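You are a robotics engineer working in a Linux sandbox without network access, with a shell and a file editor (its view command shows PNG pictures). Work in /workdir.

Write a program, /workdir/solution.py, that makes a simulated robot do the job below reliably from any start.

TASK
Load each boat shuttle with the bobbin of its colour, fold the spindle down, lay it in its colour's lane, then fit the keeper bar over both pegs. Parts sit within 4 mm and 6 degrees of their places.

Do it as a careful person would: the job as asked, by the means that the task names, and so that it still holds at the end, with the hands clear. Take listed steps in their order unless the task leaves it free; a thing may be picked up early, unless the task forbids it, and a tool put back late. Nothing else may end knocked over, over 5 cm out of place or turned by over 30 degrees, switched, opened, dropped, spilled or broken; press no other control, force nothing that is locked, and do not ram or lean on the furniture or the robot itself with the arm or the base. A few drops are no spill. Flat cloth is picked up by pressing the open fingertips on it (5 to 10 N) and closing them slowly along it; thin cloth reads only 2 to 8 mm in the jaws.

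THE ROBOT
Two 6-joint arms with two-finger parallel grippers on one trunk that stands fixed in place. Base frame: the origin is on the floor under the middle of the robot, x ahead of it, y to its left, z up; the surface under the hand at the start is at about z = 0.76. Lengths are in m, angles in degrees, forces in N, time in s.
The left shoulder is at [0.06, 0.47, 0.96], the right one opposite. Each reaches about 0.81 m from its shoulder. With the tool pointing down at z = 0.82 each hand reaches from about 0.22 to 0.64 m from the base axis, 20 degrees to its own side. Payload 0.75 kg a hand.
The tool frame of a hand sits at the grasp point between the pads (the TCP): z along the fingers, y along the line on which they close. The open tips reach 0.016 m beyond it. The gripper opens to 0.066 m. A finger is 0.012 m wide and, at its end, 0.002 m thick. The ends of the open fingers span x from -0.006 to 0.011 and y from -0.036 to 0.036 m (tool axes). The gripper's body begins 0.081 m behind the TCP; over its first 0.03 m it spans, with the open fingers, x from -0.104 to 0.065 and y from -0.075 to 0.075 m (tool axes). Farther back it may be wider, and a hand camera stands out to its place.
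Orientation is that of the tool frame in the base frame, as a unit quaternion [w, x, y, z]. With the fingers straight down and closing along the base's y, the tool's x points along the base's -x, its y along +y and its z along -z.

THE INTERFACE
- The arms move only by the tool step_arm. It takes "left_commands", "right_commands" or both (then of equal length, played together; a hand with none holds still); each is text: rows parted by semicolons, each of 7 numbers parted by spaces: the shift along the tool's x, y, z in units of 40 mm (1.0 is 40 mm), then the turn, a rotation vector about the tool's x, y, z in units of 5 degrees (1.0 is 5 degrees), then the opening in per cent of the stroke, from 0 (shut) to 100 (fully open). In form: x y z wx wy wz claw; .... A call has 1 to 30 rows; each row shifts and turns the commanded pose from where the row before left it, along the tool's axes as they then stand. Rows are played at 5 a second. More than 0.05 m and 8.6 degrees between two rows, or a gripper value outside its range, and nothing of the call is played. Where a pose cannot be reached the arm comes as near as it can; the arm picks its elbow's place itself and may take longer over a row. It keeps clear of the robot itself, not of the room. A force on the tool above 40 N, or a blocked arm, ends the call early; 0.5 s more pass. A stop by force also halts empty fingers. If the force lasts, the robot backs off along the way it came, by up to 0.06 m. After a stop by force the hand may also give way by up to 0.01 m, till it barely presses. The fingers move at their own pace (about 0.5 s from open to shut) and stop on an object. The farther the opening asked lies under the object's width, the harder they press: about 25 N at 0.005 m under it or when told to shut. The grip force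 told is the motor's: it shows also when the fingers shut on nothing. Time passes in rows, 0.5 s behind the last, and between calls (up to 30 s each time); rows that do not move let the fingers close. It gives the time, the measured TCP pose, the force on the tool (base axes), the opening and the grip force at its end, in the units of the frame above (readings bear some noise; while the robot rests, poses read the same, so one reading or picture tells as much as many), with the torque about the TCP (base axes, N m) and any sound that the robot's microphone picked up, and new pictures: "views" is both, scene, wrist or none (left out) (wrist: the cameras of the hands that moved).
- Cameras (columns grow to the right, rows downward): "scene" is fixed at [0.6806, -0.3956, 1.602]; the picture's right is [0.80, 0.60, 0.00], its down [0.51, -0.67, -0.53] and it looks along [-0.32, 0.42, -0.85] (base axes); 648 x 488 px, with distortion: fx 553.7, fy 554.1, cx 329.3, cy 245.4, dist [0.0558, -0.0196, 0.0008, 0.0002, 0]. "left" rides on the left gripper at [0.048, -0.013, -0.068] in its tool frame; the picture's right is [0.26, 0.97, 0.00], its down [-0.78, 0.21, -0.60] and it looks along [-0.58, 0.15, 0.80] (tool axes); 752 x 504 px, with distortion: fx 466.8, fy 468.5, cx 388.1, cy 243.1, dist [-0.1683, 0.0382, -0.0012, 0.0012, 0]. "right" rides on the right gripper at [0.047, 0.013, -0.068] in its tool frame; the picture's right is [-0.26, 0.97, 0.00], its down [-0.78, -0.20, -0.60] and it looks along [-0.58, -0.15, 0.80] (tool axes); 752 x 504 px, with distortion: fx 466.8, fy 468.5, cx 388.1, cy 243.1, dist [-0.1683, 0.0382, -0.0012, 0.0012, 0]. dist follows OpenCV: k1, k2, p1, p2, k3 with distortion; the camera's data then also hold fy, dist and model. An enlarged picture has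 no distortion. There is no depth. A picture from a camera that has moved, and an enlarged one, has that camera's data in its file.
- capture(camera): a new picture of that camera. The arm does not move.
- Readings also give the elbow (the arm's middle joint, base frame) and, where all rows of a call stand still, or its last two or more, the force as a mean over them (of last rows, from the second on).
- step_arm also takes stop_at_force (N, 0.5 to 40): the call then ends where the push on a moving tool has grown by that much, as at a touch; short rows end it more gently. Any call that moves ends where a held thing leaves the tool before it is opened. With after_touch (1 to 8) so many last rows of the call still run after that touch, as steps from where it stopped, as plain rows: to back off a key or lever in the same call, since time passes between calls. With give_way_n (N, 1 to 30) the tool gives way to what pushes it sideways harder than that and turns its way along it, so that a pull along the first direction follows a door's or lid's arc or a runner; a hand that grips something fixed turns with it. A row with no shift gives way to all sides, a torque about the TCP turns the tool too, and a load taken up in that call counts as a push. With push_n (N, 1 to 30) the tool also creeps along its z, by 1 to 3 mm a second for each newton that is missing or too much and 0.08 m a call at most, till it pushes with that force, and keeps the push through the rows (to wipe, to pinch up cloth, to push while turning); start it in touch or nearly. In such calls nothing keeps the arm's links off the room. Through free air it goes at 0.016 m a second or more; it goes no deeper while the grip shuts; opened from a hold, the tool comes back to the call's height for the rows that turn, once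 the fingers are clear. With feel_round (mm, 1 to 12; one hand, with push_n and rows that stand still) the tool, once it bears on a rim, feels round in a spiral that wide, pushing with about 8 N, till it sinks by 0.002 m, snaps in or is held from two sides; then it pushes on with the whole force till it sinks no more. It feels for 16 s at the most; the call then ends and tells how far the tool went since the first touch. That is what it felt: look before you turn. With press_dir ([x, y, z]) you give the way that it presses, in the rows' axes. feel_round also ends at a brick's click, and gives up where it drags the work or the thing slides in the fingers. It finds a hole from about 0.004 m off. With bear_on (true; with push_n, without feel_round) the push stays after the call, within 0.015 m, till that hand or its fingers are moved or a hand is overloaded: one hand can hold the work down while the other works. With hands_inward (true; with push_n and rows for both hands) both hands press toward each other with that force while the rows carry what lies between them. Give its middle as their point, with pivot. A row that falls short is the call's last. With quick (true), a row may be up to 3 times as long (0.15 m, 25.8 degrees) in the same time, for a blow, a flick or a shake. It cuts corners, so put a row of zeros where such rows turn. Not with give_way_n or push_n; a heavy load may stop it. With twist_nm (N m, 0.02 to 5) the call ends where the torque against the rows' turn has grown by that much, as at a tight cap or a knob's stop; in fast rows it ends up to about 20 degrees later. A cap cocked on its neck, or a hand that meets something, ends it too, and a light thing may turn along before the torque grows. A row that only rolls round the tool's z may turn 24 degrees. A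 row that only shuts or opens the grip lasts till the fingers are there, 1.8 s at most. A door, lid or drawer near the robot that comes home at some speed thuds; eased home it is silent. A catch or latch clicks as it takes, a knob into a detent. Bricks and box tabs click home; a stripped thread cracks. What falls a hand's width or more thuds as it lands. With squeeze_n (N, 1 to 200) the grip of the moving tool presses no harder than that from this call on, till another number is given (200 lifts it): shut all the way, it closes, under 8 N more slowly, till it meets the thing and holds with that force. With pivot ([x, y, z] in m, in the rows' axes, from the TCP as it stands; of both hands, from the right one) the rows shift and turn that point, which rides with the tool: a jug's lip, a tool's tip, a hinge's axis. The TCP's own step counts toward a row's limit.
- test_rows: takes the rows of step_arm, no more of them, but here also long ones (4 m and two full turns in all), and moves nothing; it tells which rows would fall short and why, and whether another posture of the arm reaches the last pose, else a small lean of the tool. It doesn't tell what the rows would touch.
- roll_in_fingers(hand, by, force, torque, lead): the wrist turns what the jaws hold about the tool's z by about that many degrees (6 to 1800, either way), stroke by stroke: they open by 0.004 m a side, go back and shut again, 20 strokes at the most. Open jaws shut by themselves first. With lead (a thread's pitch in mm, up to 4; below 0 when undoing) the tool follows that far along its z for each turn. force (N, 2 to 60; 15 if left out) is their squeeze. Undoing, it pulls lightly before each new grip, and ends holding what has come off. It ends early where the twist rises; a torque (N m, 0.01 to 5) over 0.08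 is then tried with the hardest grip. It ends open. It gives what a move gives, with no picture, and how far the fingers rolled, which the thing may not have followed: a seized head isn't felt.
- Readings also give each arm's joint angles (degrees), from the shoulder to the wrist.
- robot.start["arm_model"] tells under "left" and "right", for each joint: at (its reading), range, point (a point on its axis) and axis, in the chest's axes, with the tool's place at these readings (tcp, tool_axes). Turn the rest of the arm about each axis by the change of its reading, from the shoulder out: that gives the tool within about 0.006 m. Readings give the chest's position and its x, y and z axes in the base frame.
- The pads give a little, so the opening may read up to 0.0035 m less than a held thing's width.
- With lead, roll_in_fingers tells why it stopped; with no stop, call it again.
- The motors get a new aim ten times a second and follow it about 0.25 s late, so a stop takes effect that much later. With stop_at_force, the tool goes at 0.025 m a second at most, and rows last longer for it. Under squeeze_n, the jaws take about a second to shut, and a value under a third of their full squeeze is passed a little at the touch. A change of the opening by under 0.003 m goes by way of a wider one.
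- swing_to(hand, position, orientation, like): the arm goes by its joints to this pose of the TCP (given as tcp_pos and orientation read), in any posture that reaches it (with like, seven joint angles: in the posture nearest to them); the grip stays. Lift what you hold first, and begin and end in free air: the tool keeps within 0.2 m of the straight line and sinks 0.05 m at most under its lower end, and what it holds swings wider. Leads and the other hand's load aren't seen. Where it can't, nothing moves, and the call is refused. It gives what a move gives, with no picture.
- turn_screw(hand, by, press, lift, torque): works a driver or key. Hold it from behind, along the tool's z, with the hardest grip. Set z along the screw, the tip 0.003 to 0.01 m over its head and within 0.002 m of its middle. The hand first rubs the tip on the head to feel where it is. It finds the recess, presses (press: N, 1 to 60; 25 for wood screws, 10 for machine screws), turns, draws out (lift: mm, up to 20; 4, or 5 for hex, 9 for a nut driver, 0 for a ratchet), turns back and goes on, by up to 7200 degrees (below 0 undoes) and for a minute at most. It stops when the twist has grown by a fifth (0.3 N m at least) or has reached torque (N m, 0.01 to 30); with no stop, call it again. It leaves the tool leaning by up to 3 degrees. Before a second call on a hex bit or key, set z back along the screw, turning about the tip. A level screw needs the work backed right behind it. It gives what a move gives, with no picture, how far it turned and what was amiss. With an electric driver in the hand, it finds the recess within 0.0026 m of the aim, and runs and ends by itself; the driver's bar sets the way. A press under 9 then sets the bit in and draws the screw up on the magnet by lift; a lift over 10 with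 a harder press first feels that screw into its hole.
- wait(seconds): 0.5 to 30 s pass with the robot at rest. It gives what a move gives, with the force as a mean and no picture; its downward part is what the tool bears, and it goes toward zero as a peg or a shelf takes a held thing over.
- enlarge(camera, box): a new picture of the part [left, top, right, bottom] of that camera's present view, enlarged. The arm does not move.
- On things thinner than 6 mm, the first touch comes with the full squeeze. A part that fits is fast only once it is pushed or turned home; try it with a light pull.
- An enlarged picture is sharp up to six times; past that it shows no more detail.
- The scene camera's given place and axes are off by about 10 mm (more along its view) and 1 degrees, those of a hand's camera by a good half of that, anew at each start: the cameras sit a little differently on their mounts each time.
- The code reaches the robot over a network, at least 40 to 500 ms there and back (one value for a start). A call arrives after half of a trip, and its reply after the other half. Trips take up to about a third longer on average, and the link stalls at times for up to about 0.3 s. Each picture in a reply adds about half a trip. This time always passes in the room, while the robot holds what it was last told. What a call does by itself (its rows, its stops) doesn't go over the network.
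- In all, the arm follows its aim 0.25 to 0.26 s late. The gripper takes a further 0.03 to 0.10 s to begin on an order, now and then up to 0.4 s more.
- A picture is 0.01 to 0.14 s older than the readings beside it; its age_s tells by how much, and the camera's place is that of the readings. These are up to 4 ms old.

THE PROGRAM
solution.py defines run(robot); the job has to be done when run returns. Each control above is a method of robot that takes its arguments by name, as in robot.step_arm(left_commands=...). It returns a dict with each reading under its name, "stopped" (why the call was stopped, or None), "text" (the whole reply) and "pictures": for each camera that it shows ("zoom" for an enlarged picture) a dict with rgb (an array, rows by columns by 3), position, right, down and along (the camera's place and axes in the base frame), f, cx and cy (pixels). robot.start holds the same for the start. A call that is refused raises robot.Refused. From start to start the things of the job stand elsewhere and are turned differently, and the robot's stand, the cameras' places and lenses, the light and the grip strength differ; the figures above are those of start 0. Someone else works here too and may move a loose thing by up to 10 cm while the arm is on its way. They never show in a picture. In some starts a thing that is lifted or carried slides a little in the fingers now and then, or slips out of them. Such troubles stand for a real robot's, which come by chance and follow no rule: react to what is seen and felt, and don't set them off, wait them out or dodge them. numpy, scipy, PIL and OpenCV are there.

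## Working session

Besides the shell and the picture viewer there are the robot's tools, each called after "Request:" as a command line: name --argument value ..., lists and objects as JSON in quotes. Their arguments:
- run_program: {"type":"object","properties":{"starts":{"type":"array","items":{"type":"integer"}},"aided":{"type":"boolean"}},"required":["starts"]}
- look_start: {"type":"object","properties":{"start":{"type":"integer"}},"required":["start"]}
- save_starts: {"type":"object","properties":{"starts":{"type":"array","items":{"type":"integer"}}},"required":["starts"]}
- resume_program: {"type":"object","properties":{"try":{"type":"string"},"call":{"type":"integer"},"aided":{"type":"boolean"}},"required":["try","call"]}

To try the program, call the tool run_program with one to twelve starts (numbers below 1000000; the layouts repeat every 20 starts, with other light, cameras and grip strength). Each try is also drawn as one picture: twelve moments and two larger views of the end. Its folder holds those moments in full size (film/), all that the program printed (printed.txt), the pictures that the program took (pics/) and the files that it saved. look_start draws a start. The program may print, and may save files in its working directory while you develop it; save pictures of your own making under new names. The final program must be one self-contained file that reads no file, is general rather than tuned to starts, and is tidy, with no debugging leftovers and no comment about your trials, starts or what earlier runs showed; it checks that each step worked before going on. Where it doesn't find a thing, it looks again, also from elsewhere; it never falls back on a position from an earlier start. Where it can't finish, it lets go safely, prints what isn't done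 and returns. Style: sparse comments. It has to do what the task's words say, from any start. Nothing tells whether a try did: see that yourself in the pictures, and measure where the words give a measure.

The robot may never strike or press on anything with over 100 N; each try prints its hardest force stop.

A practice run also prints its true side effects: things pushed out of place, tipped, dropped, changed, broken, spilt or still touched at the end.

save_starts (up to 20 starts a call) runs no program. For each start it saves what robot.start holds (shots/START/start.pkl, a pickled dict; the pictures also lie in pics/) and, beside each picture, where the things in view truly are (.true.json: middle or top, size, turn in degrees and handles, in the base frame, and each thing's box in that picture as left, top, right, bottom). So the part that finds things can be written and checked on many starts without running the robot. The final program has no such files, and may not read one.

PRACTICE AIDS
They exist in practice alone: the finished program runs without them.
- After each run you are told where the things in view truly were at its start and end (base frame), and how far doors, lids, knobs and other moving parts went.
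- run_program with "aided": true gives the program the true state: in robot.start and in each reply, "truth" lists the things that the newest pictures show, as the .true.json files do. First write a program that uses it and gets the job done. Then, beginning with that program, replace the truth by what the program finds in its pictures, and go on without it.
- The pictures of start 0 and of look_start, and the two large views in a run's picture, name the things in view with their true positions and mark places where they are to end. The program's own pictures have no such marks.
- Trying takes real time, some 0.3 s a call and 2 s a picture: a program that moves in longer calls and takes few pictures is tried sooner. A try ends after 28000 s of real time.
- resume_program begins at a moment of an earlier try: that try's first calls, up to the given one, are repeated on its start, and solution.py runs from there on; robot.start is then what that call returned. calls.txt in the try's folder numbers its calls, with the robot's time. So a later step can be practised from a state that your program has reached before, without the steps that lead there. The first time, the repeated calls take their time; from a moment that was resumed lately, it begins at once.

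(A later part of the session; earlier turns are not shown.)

```bash
cd /workdir && cat mk.sh && wc -l dev/p*.py
```

```text
#!/bin/sh
# mk.sh [final]
cd /workdir
if [ "$1" = final ]; then cat dev/p[0-9]_*.py | grep -v '^ *note(' > solution.py; else cat dev/p[0-9]_*.py dev/dbg.py $1 > solution.py; fi
python3 -m py_compile solution.py && wc -l solution.py
  184 dev/p1_base.py
  380 dev/p2_parts.py
  199 dev/p3_view.py
  269 dev/p4_arm.py
  208 dev/p5_world.py
   52 dev/p6_plan.py
  347 dev/p7_job.py
  230 dev/p8_steps.py
   15 dev/plot.py
 1884 total
```

```bash
cd /workdir && cat dev/p1_base.py dev/p2_parts.py dev/p3_view.py
```

```text
"""Loads three boat shuttles, lays them in their lanes and fits the keeper bar.

One Kalman filter holds the calibration of arms and cameras and the pose of every
part. It is fed by fitting the parts' edges to the pictures.
"""
import itertools
from collections import Counter, namedtuple
from contextlib import suppress

import cv2
import numpy as np
from scipy.linalg import block_diag
from scipy.ndimage import gaussian_filter1d
from scipy.spatial import ConvexHull
from scipy.spatial.transform import Rotation

MM = 1e-3
DEG = np.pi / 180
TABLE = 0.76
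TRIES = 6
X, Y, Z = np.eye(3)
DICE = np.random.default_rng(0)


class Setback(Exception):
    """A step did not work."""


# ---------------------------------------------------------------- geometry

def turn(vector):
    return cv2.Rodrigues(np.asarray(vector, float))[0]


def turn_vector(rotation):
    return Rotation.from_matrix(rotation).as_rotvec()


def frame(position=(0, 0, 0), rotation=np.eye(3)):
    pose = np.eye(4)
    pose[:3, :3], pose[:3, 3] = rotation, position
    return pose


def shift(x=0.0, y=0.0, z=0.0):
    return frame(np.array([x, y, z]) * MM)


def spin(vector):
    return frame(rotation=turn(vector))


def twists(sixes):
    """Poses reached by screw motions, each given as shift and turn."""
    shifts, turns = sixes[:, :3], sixes[:, 3:]
    angles = length(turns)[:, None] + 1e-4
    swept = np.cross(turns, shifts)
    poses = np.tile(np.eye(4), (len(sixes), 1, 1))
    poses[:, :3, :3] = Rotation.from_rotvec(turns).as_matrix()
    poses[:, :3, 3] = (shifts + swept * (1 - np.cos(angles)) / angles ** 2
                       + np.cross(turns, swept) * (angles - np.sin(angles)) / angles ** 3)
    return poses


def twist(six):
    return twists(six[None])[0]


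def untwist(pose):
    turns = turn_vector(pose[:3, :3])
    swept = np.cross(turns, pose[:3, 3])
    return np.r_[pose[:3, 3] - swept / 2 + np.cross(turns, swept) / 12, turns]


def inverse(pose):
    return frame(-pose[:3, :3].T @ pose[:3, 3], pose[:3, :3].T)


def adjoint(pose):
    rotation = pose[:3, :3]
    return np.block([[rotation, np.cross(pose[:3, 3], rotation.T).T], [np.zeros((3, 3)), rotation]])


def carry(pose, points):
    return np.asarray(points) @ pose[:3, :3].T + pose[:3, 3]


def gap(goal, pose):
    """Shift and turn, in the base axes, that lead from pose to goal."""
    return np.r_[goal[:3, 3] - pose[:3, 3], turn_vector(goal[:3, :3] @ pose[:3, :3].T)]


def raised(pose, height):
    return shift(z=height) @ pose


def length(vectors):
    return np.linalg.norm(vectors, axis=-1)


def unit(vectors):
    return vectors / (length(vectors)[..., None] + 1e-12)


def heading(vector):
    return np.arctan2(vector[1], vector[0])


def pointing(azimuth, tilt=0.0):
    """Tool axes for fingers that point down and lean by tilt towards the azimuth."""
    return spin(Z * azimuth) @ spin(-Y * tilt) @ spin(Y * np.pi)


def doubt(shifts, turns):
    """Covariance of a pose from its spreads in mm and degrees."""
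    return np.diag(np.r_[np.ones(3) * shifts * MM, np.ones(3) * turns * DEG] ** 2)


def seen_from(pose, spread):
    """The covariance of a frame, for another that rides on it at pose."""
    return adjoint(inverse(pose)) @ spread @ adjoint(inverse(pose)).T


def ramp(values, zero, one):
    return np.clip((values - zero) / (one - zero), 0, 1)


# ---------------------------------------------------------------- convex solids of eight corners

FACES = [(0, 1, 2), (4, 5, 6), (0, 1, 4), (2, 3, 6), (0, 2, 4), (1, 3, 5)]
NOTHING = np.zeros((0, 8, 3))


def wedge(low, high):
    """Solid between two level rectangles, each (x0, x1, y0, y1, z) in mm."""
    return np.array([(end[i], end[2 + j], end[4]) for i in (0, 1) for j in (0, 1) for end in (low, high)]) * MM


def block(x0, x1, y0, y1, z0, z1):
    return wedge((x0, x1, y0, y1, z0), (x0, x1, y0, y1, z1))


def taper(x0, half0, x1, half1, height):
    return np.array([(x, side * half, z) for x, half in ((x0, half0), (x1, half1)) for side in (-1, 1) for z in (0, height)]) * MM


def post(x, radius, z0, z1):
    return block(x - radius, x + radius, -radius, radius, z0, z1)


def planes(solids):
    a, b, c = np.moveaxis(solids[:, FACES], 2, 0)
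    normals = unit(np.cross(b - a, c - a))
    normals *= np.sign(np.sum((a - solids.mean(1, keepdims=True)) * normals, -1, keepdims=True))
    return normals, np.sum(normals * a, -1)


def skin(solids, step=9 * MM):
    """Points all over the surfaces of the solids."""
    points = []
    for solid in solids:
        marks = [np.linspace(0, 1, int(length(solid[k] - solid[0]) / step) + 2) for k in (4, 2, 1)]
        grid = np.array(list(itertools.product(*marks)))
        grid = grid[((grid == 0) | (grid == 1)).any(1)]
        shares = [np.where(corner, grid, 1 - grid).prod(1) for corner in itertools.product((0, 1), repeat=3)]
        points.append(np.transpose(shares) @ solid)
    return np.concatenate(points)


def room(points, solids):
    """Least distance of the points from the solids; below zero if one is inside."""
    normals, offsets = planes(solids)
    heights = (points @ normals.reshape(-1, 3).T - offsets.ravel()).reshape(len(points), len(solids), 6)
    return heights.max(2).min(initial=1.0)


def hidden(eye, points, solids):
    normals, offsets = planes(solids)
    rays = points - eye
    rates = (rays @ normals.reshape(-1, 3).T).reshape(len(points), len(solids), 6) + 1e-12
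    meets = (offsets - normals @ eye) / rates
    enters = np.where(rates < 0, meets, 0).max(2)
    leaves = np.minimum(np.where(rates > 0, meets, 1).min(2), 1 - MM / length(rays)[:, None])
    return (enters < leaves).any(1)


# ---------------------------------------------------------------- the filter

class Belief:
    """Joint covariance of all estimated frames."""

    def __init__(self):
        self.nodes = []
        self.covariance = np.zeros((0, 0))

    def enrol(self, node, spread):
        self.nodes.append(node)
        self.covariance = block_diag(self.covariance, spread)
        return slice(len(self.covariance) - 6, len(self.covariance))

    def relation(self, node, origin):
        """Pose of node seen from origin, and its change (in node's axes) with the state."""
        if origin is None:
            return node.pose, adjoint(inverse(node.pose)) @ node.sway()
        return inverse(origin.pose) @ node.pose, adjoint(inverse(node.pose)) @ (node.sway() - origin.sway())

    def spread(self, node, origin):
        change = self.relation(node, origin)[1]
        return change @ self.covariance @ change.T

    def surprise(self, node, origin, seen, weight):
        expected, change = self.relation(node, origin)
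        rows, miss = weight @ change, weight @ untwist(inverse(expected) @ seen)
        return miss @ np.linalg.solve(rows @ self.covariance @ rows.T + np.eye(6), miss)

    def observe(self, node, origin, seen, weight):
        """Iterated update with a measured pose; weight is the root of its information."""
        total = np.zeros(len(self.covariance))
        for _ in range(3):
            expected, change = self.relation(node, origin)
            rows, miss = weight @ change, weight @ untwist(inverse(expected) @ seen)
            gain = np.linalg.solve(rows @ self.covariance @ rows.T + np.eye(6), rows @ self.covariance).T
            step = gain @ (miss + rows @ total) - total
            total += step
            for other in self.nodes:
                other.correct(step[other.slot])
        kept = np.eye(len(total)) - gain @ rows
        self.covariance = kept @ self.covariance @ kept.T + gain @ gain.T + np.diag((0.04 * total) ** 2)


class Node:
    """A frame whose place on its parent is estimated."""

    def __init__(self, belief, spread, parent=None, local=np.eye(4)):
        self.belief, self.parent, self.local = belief, parent, local
        self.slot = belief.enrol(self, spread)

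    @property
    def pose(self):
        return self.local if self.parent is None else self.parent.pose @ self.local

    def sway(self):
        """Twist of this frame, in the base axes, per unit of each state."""
        change = np.zeros((6, len(self.belief.covariance))) if self.parent is None else self.parent.sway()
        change[:, self.slot] += self.own_sway()
        return change

    def own_sway(self):
        return adjoint(self.pose)

    def correct(self, error):
        self.local = self.local @ twist(error)

    def loosen(self, spread):
        self.belief.covariance[self.slot, self.slot] += spread

    def reset(self, parent, local, spread):
        self.parent, self.local = parent, local
        self.belief.covariance[self.slot] = self.belief.covariance[:, self.slot] = 0
        self.loosen(spread)

    def attach(self, parent, spread):
        """From now on the frame rides on parent."""
        mapping = np.eye(len(self.belief.covariance))
        self.local, mapping[self.slot] = self.belief.relation(self, parent)
        self.belief.covariance = mapping @ self.belief.covariance @ mapping.T
        self.parent = parent
        self.loosen(spread)

    def rides_on(self, node):
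        return self is node or self.parent is not None and self.parent.rides_on(node)


# ---------------------------------------------------------------- the parts, in mm from the bottom centre

COLOURS = ("yellow", "teal", "purple")
HALF_TURNS = (np.eye(4), spin(Z * np.pi))
CONTRASTS = {"teal": (-1, .5, .5), "purple": (.4, -1, .6), "yellow": (.3, .7, -1),
             "dark": (-.33, -.34, -.33), "white": (.1, .1, .8), "any": (0, 0, 0), "hole": (-.33, -.34, -.33)}


def ring(x, z, radius, count=24):
    angles = np.arange(count) * 2 * np.pi / count
    normals = np.c_[np.cos(angles), np.sin(angles), np.zeros(count)]
    return np.array([x, 0, z]) + radius * normals, normals, np.cross(Z, normals)


def border(centre, half_x, half_y, step=5, corner=2):
    points, normals = [], []
    for normal, distance, half in ((X, half_x, half_y), (-X, half_x, half_y), (Y, half_y, half_x), (-Y, half_y, half_x)):
        count = max(1, round(2 * (half - corner) / step))
        places = ((np.arange(count) + 0.5) / count * 2 - 1) * (half - corner)
        points.append(centre + normal * distance + np.outer(places, np.cross(Z, normal)))
        normals.append(np.tile(normal, (count, 1)))
    normals = np.concatenate(normals)
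    return np.concatenate(points), normals, np.cross(Z, normals)


def flanks(x, radius, z0, z1, count, eye):
    """Outline of an upright rod as seen from the eye."""
    towards = (eye - X * x) * (1, 1, 0)
    share = min(radius / length(towards), 0.99)
    sides = [side * np.cross(Z, unit(towards)) * np.sqrt(1 - share ** 2) + unit(towards) * share for side in (1, -1)]
    normals = np.repeat(sides, count, 0)
    heights = np.tile(np.linspace(z0, z1, count), 2)
    return X * x + np.outer(heights, Z) + radius * normals, normals, np.tile(Z, (2 * count, 1))


def facing(edge, eye):
    return np.sum(unit(eye - edge[0]) * edge[1], 1)


def lattice(xs, ys, zs):
    return np.array(list(itertools.product(xs, ys, zs)), float)


def pinch(x, depth, azimuth, tilt):
    """Grasp whose fingertips reach down to the given height on the part's middle line."""
    return shift(x, 0, depth + 6 * abs(np.sin(tilt * DEG))) @ pointing(azimuth * DEG, tilt * DEG) @ shift(z=-16)


class Part(Node):
    """edges(eye) yields (edge, what is stronger inside it, which of its points show);
    probes() yields (points, tint, weight), where a weight below zero asks for another tint;
    grasps() yields (penalty, tool pose); play is the covariance of a move that goes unnoticed.
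    lying is its pose over a spot on the table, and rests are those in which it may be found."""
    lying = np.eye(4)
    rests = flips = ends = (np.eye(4),)
    quarter, quarters = 0, (0,)
    round = holed = False
    least_share = 0.6
    free_play = doubt((6, 6, 2), (2, 1, 4))

    def __init__(self, belief, colour=None):
        super().__init__(belief, doubt(0, 0))
        self.colour = colour
        self.placed, self.missed, self.losses = False, False, 0
        self.name = f"{colour or ''} {type(self).__name__.lower()}".strip()
        self.skin = skin(self.solids)
        self.play = self.free_play

    @property
    def edge_count(self):
        eye = np.array([99, 200, 600]) @ self.lying[:3, :3]
        return sum(np.broadcast_to(shown, len(edge[0])).sum() for edge, _, shown in self.edges(eye))

    @property
    def found(self):
        return self.placed and getattr(self.parent, "found", True)

    def lose(self):
        self.placed, self.losses = False, self.losses + 1

    def lookalikes(self):
        """Moves that change the picture too little for the tints to tell."""
        return []

    def without_spin(self, pose, like):
        """A round part has no turn about its axis, so that is taken from like."""
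        if not self.round:
            return pose
        least = Rotation.align_vectors([pose[:3, 2]], [like[:3, 2]])[0].as_matrix()
        return frame(pose[:3, 3], least @ like[:3, :3])


class Beam(Part):
    """A long part. After a fall it may lie rolled over by some quarter turns.
    Within leeway of its seat, the rack leaves it no other way to rest than seated."""

    def rolled(self, angle):
        lift = np.abs([np.sin(angle * DEG), np.cos(angle * DEG)]) @ self.section / 2
        return shift(z=lift) @ spin(X * angle * DEG) @ shift(z=-self.section[1] / 2)

    lying = property(lambda self: self.rolled(90 * self.quarter))
    rests = property(lambda self: [raised(self.lying, height) for height in (self.levels if self.losses else (0,))])
    flips = property(lambda self: [inverse(self.lying) @ half @ self.lying for half in HALF_TURNS])
    width = property(lambda self: self.section[self.quarter % 2])
    height = property(lambda self: self.section[1 - self.quarter % 2])
    opening = property(lambda self: max(self.width + 12, 40))

    def toppling(self):
        """Its pose on an edge, from which it falls a quarter turn back."""
        return self.rolled(90 * self.quarter - min(np.arctan2(self.width, self.height) / DEG + 10, 54))

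    def grasps(self):
        bites = [8] if self.quarter else [self.bite, 8]
        for x, tilt, azimuth, bite in itertools.product((0, -26, 26, -50, 50), (0, -10, 10, -20, 20, -28), (0, 180), bites):
            yield (abs(tilt) / 3 + (x / 12) ** 2 + 15 * bites.index(bite),
                   inverse(self.lying) @ pinch(x, self.height - bite, azimuth, tilt))

    def own(self, points):
        """Points given over the spot that it lies on, in its own frame."""
        return carry(inverse(self.lying), points * MM) / MM

    def blank_probes(self, tint, depth, margin):
        """For a plain body: probes at a depth under its top, and others by a margin beside it."""
        along, ends = np.linspace(-0.7, 0.7, 7) * self.half, np.array([-1, 1])
        inside, outside = (self.height - depth,), (self.height - 7,)
        yield self.own(np.r_[lattice(along, ends * self.width / 4, inside), lattice(ends * (self.half - 7), (-2, 2), inside)]), tint, 1
< truncated lines 400-509 >
..., 3))
    floor, shoulder = 10, 39
    margins = lattice((-100, -85, 85, 100), (-90, -50, 50, 90), (17,))
    solids = np.array([block(-110, 110, -104, 104, 0, 16.5)]
                      + [post(x, *size) for x in pegs for size in ((8, 17, 39), (4, 39, 59))])

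    def seats(self, part):
        """Where a shuttle or the bar belongs, either way round."""
        seat = shift(self.lanes[part.colour], 0, self.floor) @ spin(Z * np.pi / 2) if part.colour else shift(z=self.shoulder)
        return [seat @ half for half in HALF_TURNS]

    def edges(self, eye):
        for colour, x in self.lanes.items():
            for y in (-100.5, 100.5):
                yield border((x, y, 17.3), 18, 2.5), colour, True
            rim = border((x, 0, 17), 19, 96.2, 8, 4)
            yield rim, "dark", facing(rim, eye) < -0.2
            felt, normals, tangents = border((x, 0, 10.3), 15.9, 93.1, 8, 5)
            covered = np.sum((eye - felt) * normals, 1) * 6.7 / max(eye[2] - 10.3, 1) - 3.1
            yield (felt - normals * np.maximum(covered, 0)[:, None], normals, tangents), colour, True
        outline = border((0, 0, 17), 110, 104, 8, 7)
        yield outline, "any", facing(outline, eye) < -0.03
        for x in self.pegs:
            yield flanks(x, 7.9, 20, 36, 4, eye), "any", True
            yield flanks(x, 3.9, 44, 55, 4, eye), "any", True

    def probes(self):
        laid = [node.colour for node in self.belief.nodes if node.parent is self and isinstance(node, Shuttle)]
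        for colour, x in self.lanes.items():
            felt, dots = lattice((x - 9, x + 9), (-85, -40, 0, 40, 85), (12,)), lattice((x - 3, x + 3), (-77, -71, 71, 77), (36,))
            yield dots if colour in laid else felt, colour, 1
            yield lattice((x - 13, x + 13), (-100.5, 100.5), (17,)), colour, 1
            yield np.r_[lattice((x - 23, x + 23), (-80, 80), (17,)), lattice((x,), (-108, 108), (17,))], colour, -1
        yield lattice((-104, -82, -28, 28, 82, 104), (-97, -45, 45, 97), (17,)), "wood", 0.7


class Bar(Beam):
    solids = np.array([block(-110, 110, -10, 10, 0, 14)])
    half, section, bite, holed = 110, (20, 14), 11, True
    levels, quarters, leeway = (0, 18, 36), (0, 1), (9, 7, 7)
    threaded_play = doubt(0.8, (1.5, 0.4, 0.4))

    def lookalikes(self):
        heights = (0,) if self.parent is None else (-4, 0, 4)
        return [] if isinstance(self.parent, Rack) else [shift(x, 0, z) for x in (-6, -3, 0, 3, 6) for z in heights]

    def edges(self, eye):
        for x, z in itertools.product(Rack.pegs, (0, 14)):
            yield ring(x, z, 4.9, 16), "hole", unit(eye - (x, 0, z))[2] * np.sign(z - 7) > 0.2 and not isinstance(self.parent, Rack)
        for z, step, least in ((self.height - 0.2, 5, -1), (0.2, 14, 0.15)):
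            points, *directions = border((0, 0, z), 110, self.width / 2, step, 4)
            edge = self.own(points), *(directions @ self.lying[:3, :3])
            yield edge, "any", facing(edge, eye) > least

    def probes(self):
        return self.blank_probes("brown", 4, 16)


# ---------------------------------------------------------------- pictures

TINTS = ("teal", "purple", "yellow", "wood", "pale", "brown", "white")


def camera_pose(picture):
    axes = np.transpose([picture["right"], picture["down"], picture["along"]])
    return frame(picture["position"], Rotation.from_matrix(axes).as_matrix())


def tint_maps(hsv, tan):
    """How well each pixel has each of the TINTS, from -1 to 1. The hulls are paler than tan, the rack's saturation."""
    hue, saturation, value = cv2.split(hsv)
    lit = ramp(value, 0.04, 0.1)

    def tint(hues, saturations):
        return np.interp(hue, hues, (0, 1, 1, 0)) * np.interp(saturation, saturations, (0, 1, 1, 0)) * lit

    glare = ramp(value, .86, .94)
    burnt = ramp(saturation, .1, .05) * glare
    maps = (tint((155, 167, 192, 205), (.14, .26, 1, 2)),
            tint((275, 292, 330, 345), (.12, .22, 1, 2)),
            np.maximum(tint((37, 43, 60, 70), (.36, .5, 1, 2)), tint((48, 52, 62, 70), (.18, .28, 1, 2)) * glare),
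            np.maximum(tint((24, 30, 50, 60), (.05, .13, .55, .7)) * ramp(value, .15, .3), burnt),
            np.maximum(tint((28, 34, 66, 80), (.02, .06, tan - .1, tan - .04)) * ramp(value, .3, .45), burnt),
            tint((5, 14, 28, 33), (.18, .3, 1, 2)),
            ramp(saturation, .25, .15) * ramp(value, .35, .5))
    return np.array([cv2.GaussianBlur(2 * m - 1, (0, 0), 1) for m in maps], np.float32)


class View:
    """A picture. Poses are given in its camera's frame."""

    def __init__(self, picture, camera, arm_solids, tan=0.35, cast=1):
        self.rgb = picture["rgb"].astype(np.float32) / 255
        self.camera = camera
        self.focal = np.array([picture["f"], picture.get("fy", picture["f"])])
        self.centre = np.array([picture["cx"], picture["cy"]])
        self.distortion = picture.get("dist", np.zeros(5))
        self.is_close = camera.parent is not None or not np.any(self.distortion)
        self.size = np.array(self.rgb.shape[1::-1])
        balanced = np.minimum(self.rgb / cast ** (1 - 0.6 * self.rgb), 1)
        self.hsv = cv2.cvtColor(cv2.GaussianBlur(balanced, (0, 0), 0.8), cv2.COLOR_RGB2HSV)
        self.tints = tint_maps(self.hsv, tan)
        pixels = lattice(range(0, self.size[0], 12), range(0, self.size[1], 12), (0,))[:, :2]
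        rays = carry(camera.pose, self.rays(pixels) * 3)
        covered = hidden(camera.pose[:3, 3], rays, arm_solids).reshape(-1, -(-self.size[1] // 12)).T
        self.tints *= 1 - cv2.resize(covered.astype(np.float32), self.size)

    def project(self, points):
        k1, k2, p1, p2, _ = self.distortion
        x, y = (np.clip(points[..., k] / np.maximum(points[..., 2], MM), -1.5, 1.5) for k in (0, 1))
        r = x * x + y * y
        gain = 1 + r * (k1 + r * k2)
        return np.stack([x * gain + 2 * p1 * x * y + p2 * (r + 2 * x * x),
                         y * gain + 2 * p2 * x * y + p1 * (r + 2 * y * y)], -1) * self.focal + self.centre

    def rays(self, pixels):
        rays = np.c_[(pixels - self.centre) / self.focal, np.ones(len(pixels))]
        for _ in range(6):
            rays[:, :2] += (pixels - self.project(rays)) / self.focal
        return rays

    def shows(self, points):
        pixels = self.project(points)
        return (points[:, 2] > 20 * MM) & (pixels > 4).all(1) & (pixels < self.size - 5).all(1)

    def sample(self, image, points):
        columns, rows = self.project(points[self.shows(points)]).astype(int).T
        return image[rows, columns]

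    def cast(self):
        """The colour cast, as the grey table shows it, against the light for which the tints are set."""
        table = lattice(np.linspace(0.29, 0.52, 40), np.linspace(-0.45, 0.5, 160), (TABLE,))
        colours = self.sample(self.rgb, carry(inverse(self.camera.pose), table))
        greys = colours[(colours.max(1) < 0.5) & (colours.min(1) > 0.55 * colours.max(1))]
        return np.float32(np.median([np.ones(3), *(greys / greys.mean(1, keepdims=True) / (1.03, 1, 0.97))], 0))

    def likeness(self, part, poses, solids=NOTHING):
        """How well the tints agree with the part at each pose, up to 1; but for what the solids hide of the first."""
        groups = list(part.probes())
        if not groups:
            return np.ones(len(poses))
        points = np.concatenate([g[0] for g in groups]) * MM
        tints = np.concatenate([[TINTS.index(g[1])] * len(g[0]) for g in groups])
        weights = np.concatenate([[g[2]] * len(g[0]) for g in groups])
        axes, origins = poses[:, :3, :3], poses[:, :3, 3]
        if part.round:
            side = unit(np.cross(origins, axes[:, :, 2]))
            axes = np.stack([np.cross(side, axes[:, :, 2]), side, axes[:, :, 2]], 2)
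        places = points @ axes.transpose(0, 2, 1) + origins[:, None]
        pixels = np.rint(self.project(places)).astype(int)
        inside = np.clip(pixels, 0, self.size - 1)
        values = self.tints[tints, inside[..., 1], inside[..., 0]] * (inside == pixels).all(2)
        return values @ (weights * ~hidden(np.zeros(3), places[0], solids)) / np.abs(weights).sum()

    def sift(self, part, poses, spread, count):
        """The likeliest few distinct poses, after climbing from the best of those given."""
        if not len(poses):
            return []
        poses = poses[np.argsort(-self.likeness(part, poses))[:60]]
        for scale in (1, 0.6, 0.35, 0.2):
            steps = DICE.multivariate_normal(np.zeros(6), spread * scale ** 2, (len(poses), 40))
            steps[:, 0] = 0
            trials = poses[:, None] @ twists(steps.reshape(-1, 6)).reshape(len(poses), -1, 4, 4)
            scores = self.likeness(part, trials.reshape(-1, 4, 4)).reshape(len(poses), -1)
            poses = trials[np.arange(len(poses)), scores.argmax(1)]
        chosen = []
        for pose in poses[np.argsort(-scores.max(1))]:
            if all(length(pose[:3, 3] - other[:3, 3]) > 6 * MM for other in chosen):
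                chosen.append(pose)
        return chosen[:count]

    def scatter(self, part, rest, count=25000):
        """Poses, resting like rest, that put some probe of the part on some pixel of that probe's tint.
        A lost part is sought round the place where it was lost, more widely each time."""
        groups = [g for g in part.probes() if g[2] == 1]
        eye, poses = self.camera.pose[:3, 3], [np.zeros((0, 4, 4))]
        for points, tint, _ in groups:
            rays = self.rays(DICE.permutation(np.argwhere(self.tints[TINTS.index(tint)] > 0))[:count, ::-1]) @ self.camera.pose[:3, :3].T
            rays /= np.maximum(-rays[:, 2:], 1e-6)
            spots = (eye + rays * (eye[2] - TABLE - 20 * MM))[:, :2]
            rays = rays[(np.abs(spots - (0.48, 0.1)) < (0.25, 0.62)).all(1) & (length(spots - part.pose[:2, 3]) < (0.45 * part.losses or 2))]
            if len(rays):
                share = count // len(groups)
                trials = twists(np.outer(DICE.uniform(-np.pi, np.pi, share), np.r_[0, 0, 0, Z])) @ rest
                offsets = np.einsum("nij,nj->ni", trials[:, :3, :3], DICE.choice(points, share) * MM)
                trials[:, :3, 3] = eye + DICE.choice(rays, share) * (eye[2] - TABLE - rest[2, 3] - offsets[:, 2:]) - offsets
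                poses.append(trials)
        return inverse(self.camera.pose) @ np.concatenate(poses)

    def outline(self, part, pose, solids):
        """Points, normals, tangents and contrasts of the part's edges that show, and which are of holes."""
        rows = []
        for edge, contrast, shown in part.edges(inverse(pose)[:3, 3] / MM):
            weights = np.array(CONTRASTS[contrast.split()[-1]]) * (-1 if " " in contrast else 1)
            rows.append(np.c_[edge[0] * MM, edge[1], edge[2], np.tile([*weights, contrast == "hole"], (len(edge[0]), 1))][
                np.broadcast_to(shown, len(edge[0]))])
        rows = np.concatenate(rows)
        points = carry(pose, rows[:, :3])
        return np.split(rows[self.shows(points) & ~hidden(np.zeros(3), points, solids)], (3, 6, 9, 12), 1)

    def trace(self, pose, outline, reach):
        """Looks across each edge point for the real edge: its place, its normal and whether it is there."""
        points, normals, tangents, contrasts, _ = outline
        pixels = self.project(carry(pose, points))
        along = unit(self.project(carry(pose, points + 1e-4 * tangents)) - pixels)
        across = along[:, ::-1] * (1, -1)
        across *= np.sign(np.sum((self.project(carry(pose, points + 1e-4 * normals)) - pixels) * across, 1))[:, None]
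        steps = np.arange(-reach - 3, reach + 3.01, 0.5)
        grid = (pixels[:, None, None] + steps[:, None, None] * across[:, None, None]
                + np.arange(-2, 3)[:, None] * along[:, None, None]).astype(np.float32)
        samples = cv2.remap(self.rgb, grid.reshape(len(points), -1, 2), None, cv2.INTER_CUBIC,
                            borderMode=cv2.BORDER_REPLICATE)
        slopes = -2 * gaussian_filter1d(samples.reshape(*grid.shape[:3], 3).mean(2), 1.6, axis=1, order=1)
        strength = np.where(contrasts.any(1)[:, None], np.sum(slopes * contrasts[:, None], 2), 0.58 * length(slopes))
        peaks = (strength >= np.roll(strength, 1, 1)) & (strength > np.roll(strength, -1, 1)) & (np.abs(steps) <= reach)
        best = np.where(peaks, strength * np.exp(-0.8 * (steps / reach) ** 2), -1).argmax(1).clip(1, len(steps) - 2)
        before, peak, after = (strength[np.arange(len(points)), best + k] for k in (-1, 0, 1))
        offsets = steps[best] + 0.25 * (before - after) / np.minimum(before - 2 * peak + after, -1e-9)
        return pixels + offsets[:, None] * across, across, peaks[np.arange(len(points)), best] & (peak > 0.01)

    def fit(self, part, guess, spread, solids, span=4):
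        """Pulls the part's edges onto those in the picture, from up to span mm away."""
        error, prior = np.zeros(6), np.linalg.inv(spread)
        scale = self.focal[0] * MM / max(length(guess[:3, 3]), 0.08)
        for distance in [d for d in (18, 15, 12, 10, 8, 6.5, 5, 4, 3, 2, 1.2, 0.7, 0.7) if d <= span]:
            reach = max((distance + 0.4) * scale, min(4, 1.4 + 0.85 * distance))
            pose = guess @ twist(error)
            outline = self.outline(part, pose, solids)
            points = outline[0]
            if len(points) < 16:
                return Sighting(pose)
            pixels, across, there = self.trace(pose, outline, reach)
            for _ in range(3):
                pose = guess @ twist(error)
                misses = np.sum((pixels - self.project(carry(pose, points + 1e-5 * np.r_[[0 * X], np.eye(3)][:, None])))
                                * across, 2)
                pulls = (misses[0] - misses[1:]).T / 1e-5
                change = np.c_[pulls, np.cross(points, pulls)]
                weights = there / (1 + (misses[0] / (0.25 * reach)) ** 2) / (0.25 * reach) ** 2 * min(1, 40 / len(points))
                information = change.T @ (change * weights[:, None])
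                error += np.linalg.solve(information + prior, change.T @ (weights * misses[0]) - prior @ error)
        hits = there & (np.abs(misses[0]) < 0.35 * reach)
        return Sighting(guess @ twist(error), information, hits.sum(), len(hits), hits[outline[4][:, 0] > 0])


class Sighting:
    """A fitted pose, with how many of the part's edge points were met."""

    def __init__(self, pose, information=np.zeros((6, 6)), hits=0, points=0, holes=()):
        self.pose, self.hits = pose, hits
        self.holed = sum(holes) >= max(10, 0.6 * len(holes))
        self.share, self.score = hits / max(points, 1), hits - points / 2
        floor = doubt(0.12, 0.06) + block_diag(np.outer(*[inverse(pose)[:3, 3] * 0.002] * 2), np.zeros((3, 3)))
        values, vectors = np.linalg.eigh(np.linalg.solve(np.eye(6) + information @ floor, information))
        self.weight = np.sqrt(np.maximum(values, 0))[:, None] * vectors.T
```

```bash
cd /workdir && sed -n 205,335p dev/p2_parts.py
```

```text
                   inverse(self.lying) @ pinch(x, self.height - bite, azimuth, tilt))

    def own(self, points):
        """Points given over the spot that it lies on, in its own frame."""
        return carry(inverse(self.lying), points * MM) / MM

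    def blank_probes(self, tint, depth, margin):
        """For a plain body: probes at a depth under its top, and others by a margin beside it."""
        along, ends = np.linspace(-0.7, 0.7, 7) * self.half, np.array([-1, 1])
        inside, outside = (self.height - depth,), (self.height - 7,)
        yield self.own(np.r_[lattice(along, ends * self.width / 4, inside), lattice(ends * (self.half - 7), (-2, 2), inside)]), tint, 1
        yield self.own(np.r_[lattice(along, ends * (self.width / 2 + margin), outside),
                             lattice(ends * (self.half + margin), (-4, 4), outside)]), tint, -1


class Shuttle(Beam):
    solids = np.array([block(-61, 51, 14.5, 18, 0, 26), block(-61, 51, -18, -14.5, 0, 26), block(-70, -61, -18, 18, 0, 26),
                       block(51, 70, -18, 18, 0, 26), block(-61, 51, -14.5, 14.5, 0, 4),
                       taper(70, 18, 95, 5, 26), taper(-95, 5, -70, 18, 26)])
    half, section, bite = 95, (36, 26), 15
    levels, quarters, leeway = (0, 15), (0, 1, 2), (4, 4, 3.5)
    hinge = shift(-52, 0, 16)

    def edges(self, eye):
        deck_shows = unit(eye - 26 * Z)[2] > 0.2
        for x in (-74, 74):
            yield ring(x, 26.4, 8.1), self.colour, deck_shows
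        yield border((-5.05, 0, 26), 55.25, 14), "dark", deck_shows
        xs = np.r_[np.arange(2, 55, 6), 66, 75, 83, 91]
        widths = np.r_[np.full(9, 17.9), 17.5, 15.05, 11.3, 6]
        slopes = np.r_[np.zeros(9), .16, .37, .56, .72]
        for end, side, z in itertools.product((1, -1), (1, -1), (26, 0) if self.quarter else (26,)):
            normals = unit(np.c_[end * slopes, np.full(len(xs), side), 0 * xs])
            edge = np.c_[end * xs, side * widths, np.full(len(xs), z)], normals, np.cross(Z, normals)
            front = facing(edge, eye)
            yield edge, "any", (front > 0.03) | ((eye[2] - z) * (z - 13) > 0) if self.quarter else front < -0.03

    def probes(self):
        if self.quarter:
            yield from self.blank_probes("pale", 0, 9)
            yield self.own(lattice((-77, -71, 71, 77), (-3, 3), (self.height,))), self.colour, -1
            return
        for x in (-74, 74):
            yield np.r_[ring(x, 26, 2, 2)[0], ring(x, 26, 5.5, 6)[0]], self.colour, 1
            yield ring(x, 26, 11, 8)[0], self.colour, -0.7
        yield np.r_[lattice((-88, -63, 57, 88), (0,), (26,)), lattice((-45, -15, 15, 45), (-16, 16), (26,))], "wood", 0.7


class Spindle(Part):
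    """Its frame lies in the hinge, with z along the rod."""
    solids = np.array([post(0, 2, 10, 98)])
    free_play = doubt(0.05, (0.05, 12, 0.05))
    tip, collar, least_share = 98, 12, 0.85

    @property
    def angle(self):
        """Degrees from upright; 90 is folded down."""
        return turn_vector(self.local[:3, :3])[1] / DEG

    def seats(self):
        return [shift(z=self.collar) @ spin(Z * azimuth * DEG) for azimuth in range(0, 360, 20)]

    def set_angle(self, angle, spread):
        self.reset(self.parent, Shuttle.hinge @ spin(Y * angle * DEG), doubt(0.05, (0.05, spread, 0.05)))

    def lookalikes(self, angles=np.arange(0, 55, 2.5)):
        return [spin(Y * (angle - self.angle) * DEG) for angle in angles]

    def edges(self, eye):
        yield flanks(0, 1.95, 18, 92, 24, eye), "any", True

    def probes(self):
        return []


class Bobbin(Part):
    solids = np.array([post(0, 10, 0, 84)])
    rests = property(lambda self: [shift(z=11)] + [shift(z=z) @ spin(Y * np.pi / 2) for z in (10.5, 25) if self.losses])
    round = True
    free_play, threaded_play = doubt(4, (4, 4, 0)), doubt((0.5, 0.5, 3), (0.5, 0.5, 0))
    ends = np.eye(4), shift(z=84) @ spin(Y * np.pi)
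    width = 20
    opening = property(lambda self: 44 if abs(self.pose[2, 2]) > 0.7 else 33)
    off_collar = property(lambda self: self.local[2, 3] / MM - Spindle.collar)

    def lookalikes(self):
        swings = self.parent.lookalikes(range(0, 91, 10)) if isinstance(self.parent, Spindle) else []
        return [inverse(self.local) @ swing @ self.local for swing in swings]

    def grasps(self):
        """Near either end, with the fingers slanting towards the other."""
        for tilt, azimuth, short in itertools.product((20, 30, 40, 50, 60, 70), range(0, 360, 20), (4, 10, 13)):
            grasp = shift(z=62) @ pointing(azimuth * DEG, tilt * DEG) @ shift(z=-short)
            for end in self.ends:
                yield (tilt - 20) / 4 + short - 4, end @ grasp

    def edges(self, eye):
        yield flanks(0, 10.2, 8, 76, 18, eye), self.colour, True
        for end, outwards in ((0, -1), (84, 1)):
            slant = unit(eye - Z * end)[2] * outwards
            rim, neck = ring(0, end - 0.15 * outwards, 10.3, 32), ring(0, end - 3.65 * outwards, 10.2, 32)
            front = facing(rim, eye)
            if slant > 0.15:
                yield rim, "white", front < -0.1
                yield neck, "not " + self.colour, front > 0.15
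            else:
                yield neck, self.colour, front > 0.15
            if slant > 0.6:
                yield ring(0, end - 1.55 * outwards, 2.9, 12), "dark", True

    def probes(self):
        yield lattice((7,), (-6.5, 0, 6.5), (10, 25, 42, 59, 72)), self.colour, 1
        yield lattice((0,), (-14, 14), (10, 25, 42, 59, 74)), self.colour, -0.8
        yield np.r_[lattice((-5, 5), (-5, 5), (84,)), lattice((11,), (-3, 3), (-3,))], self.colour, -1
        yield lattice((-5, 5), (-5, 5), (84,)), "white", 0.8


class Rack(Part):
    lanes = {"purple": -56, "yellow": 0, "teal": 56}
    pegs = (-97, 97)
    free_play = doubt((6, 6, 0.5), (0.3, 0.3, 3))
    floor, shoulder = 10, 39
    margins = lattice((-100, -85, 85, 100), (-90, -50, 50, 90), (17,))
    solids = np.array([block(-110, 110, -104, 104, 0, 16.5)]
                      + [post(x, *size) for x in pegs for size in ((8, 17, 39), (4, 39, 59))])

    def seats(self, part):
        """Where a shuttle or the bar belongs, either way round."""
        seat = shift(self.lanes[part.colour], 0, self.floor) @ spin(Z * np.pi / 2) if part.colour else shift(z=self.shoulder)
        return [seat @ half for half in HALF_TURNS]
```

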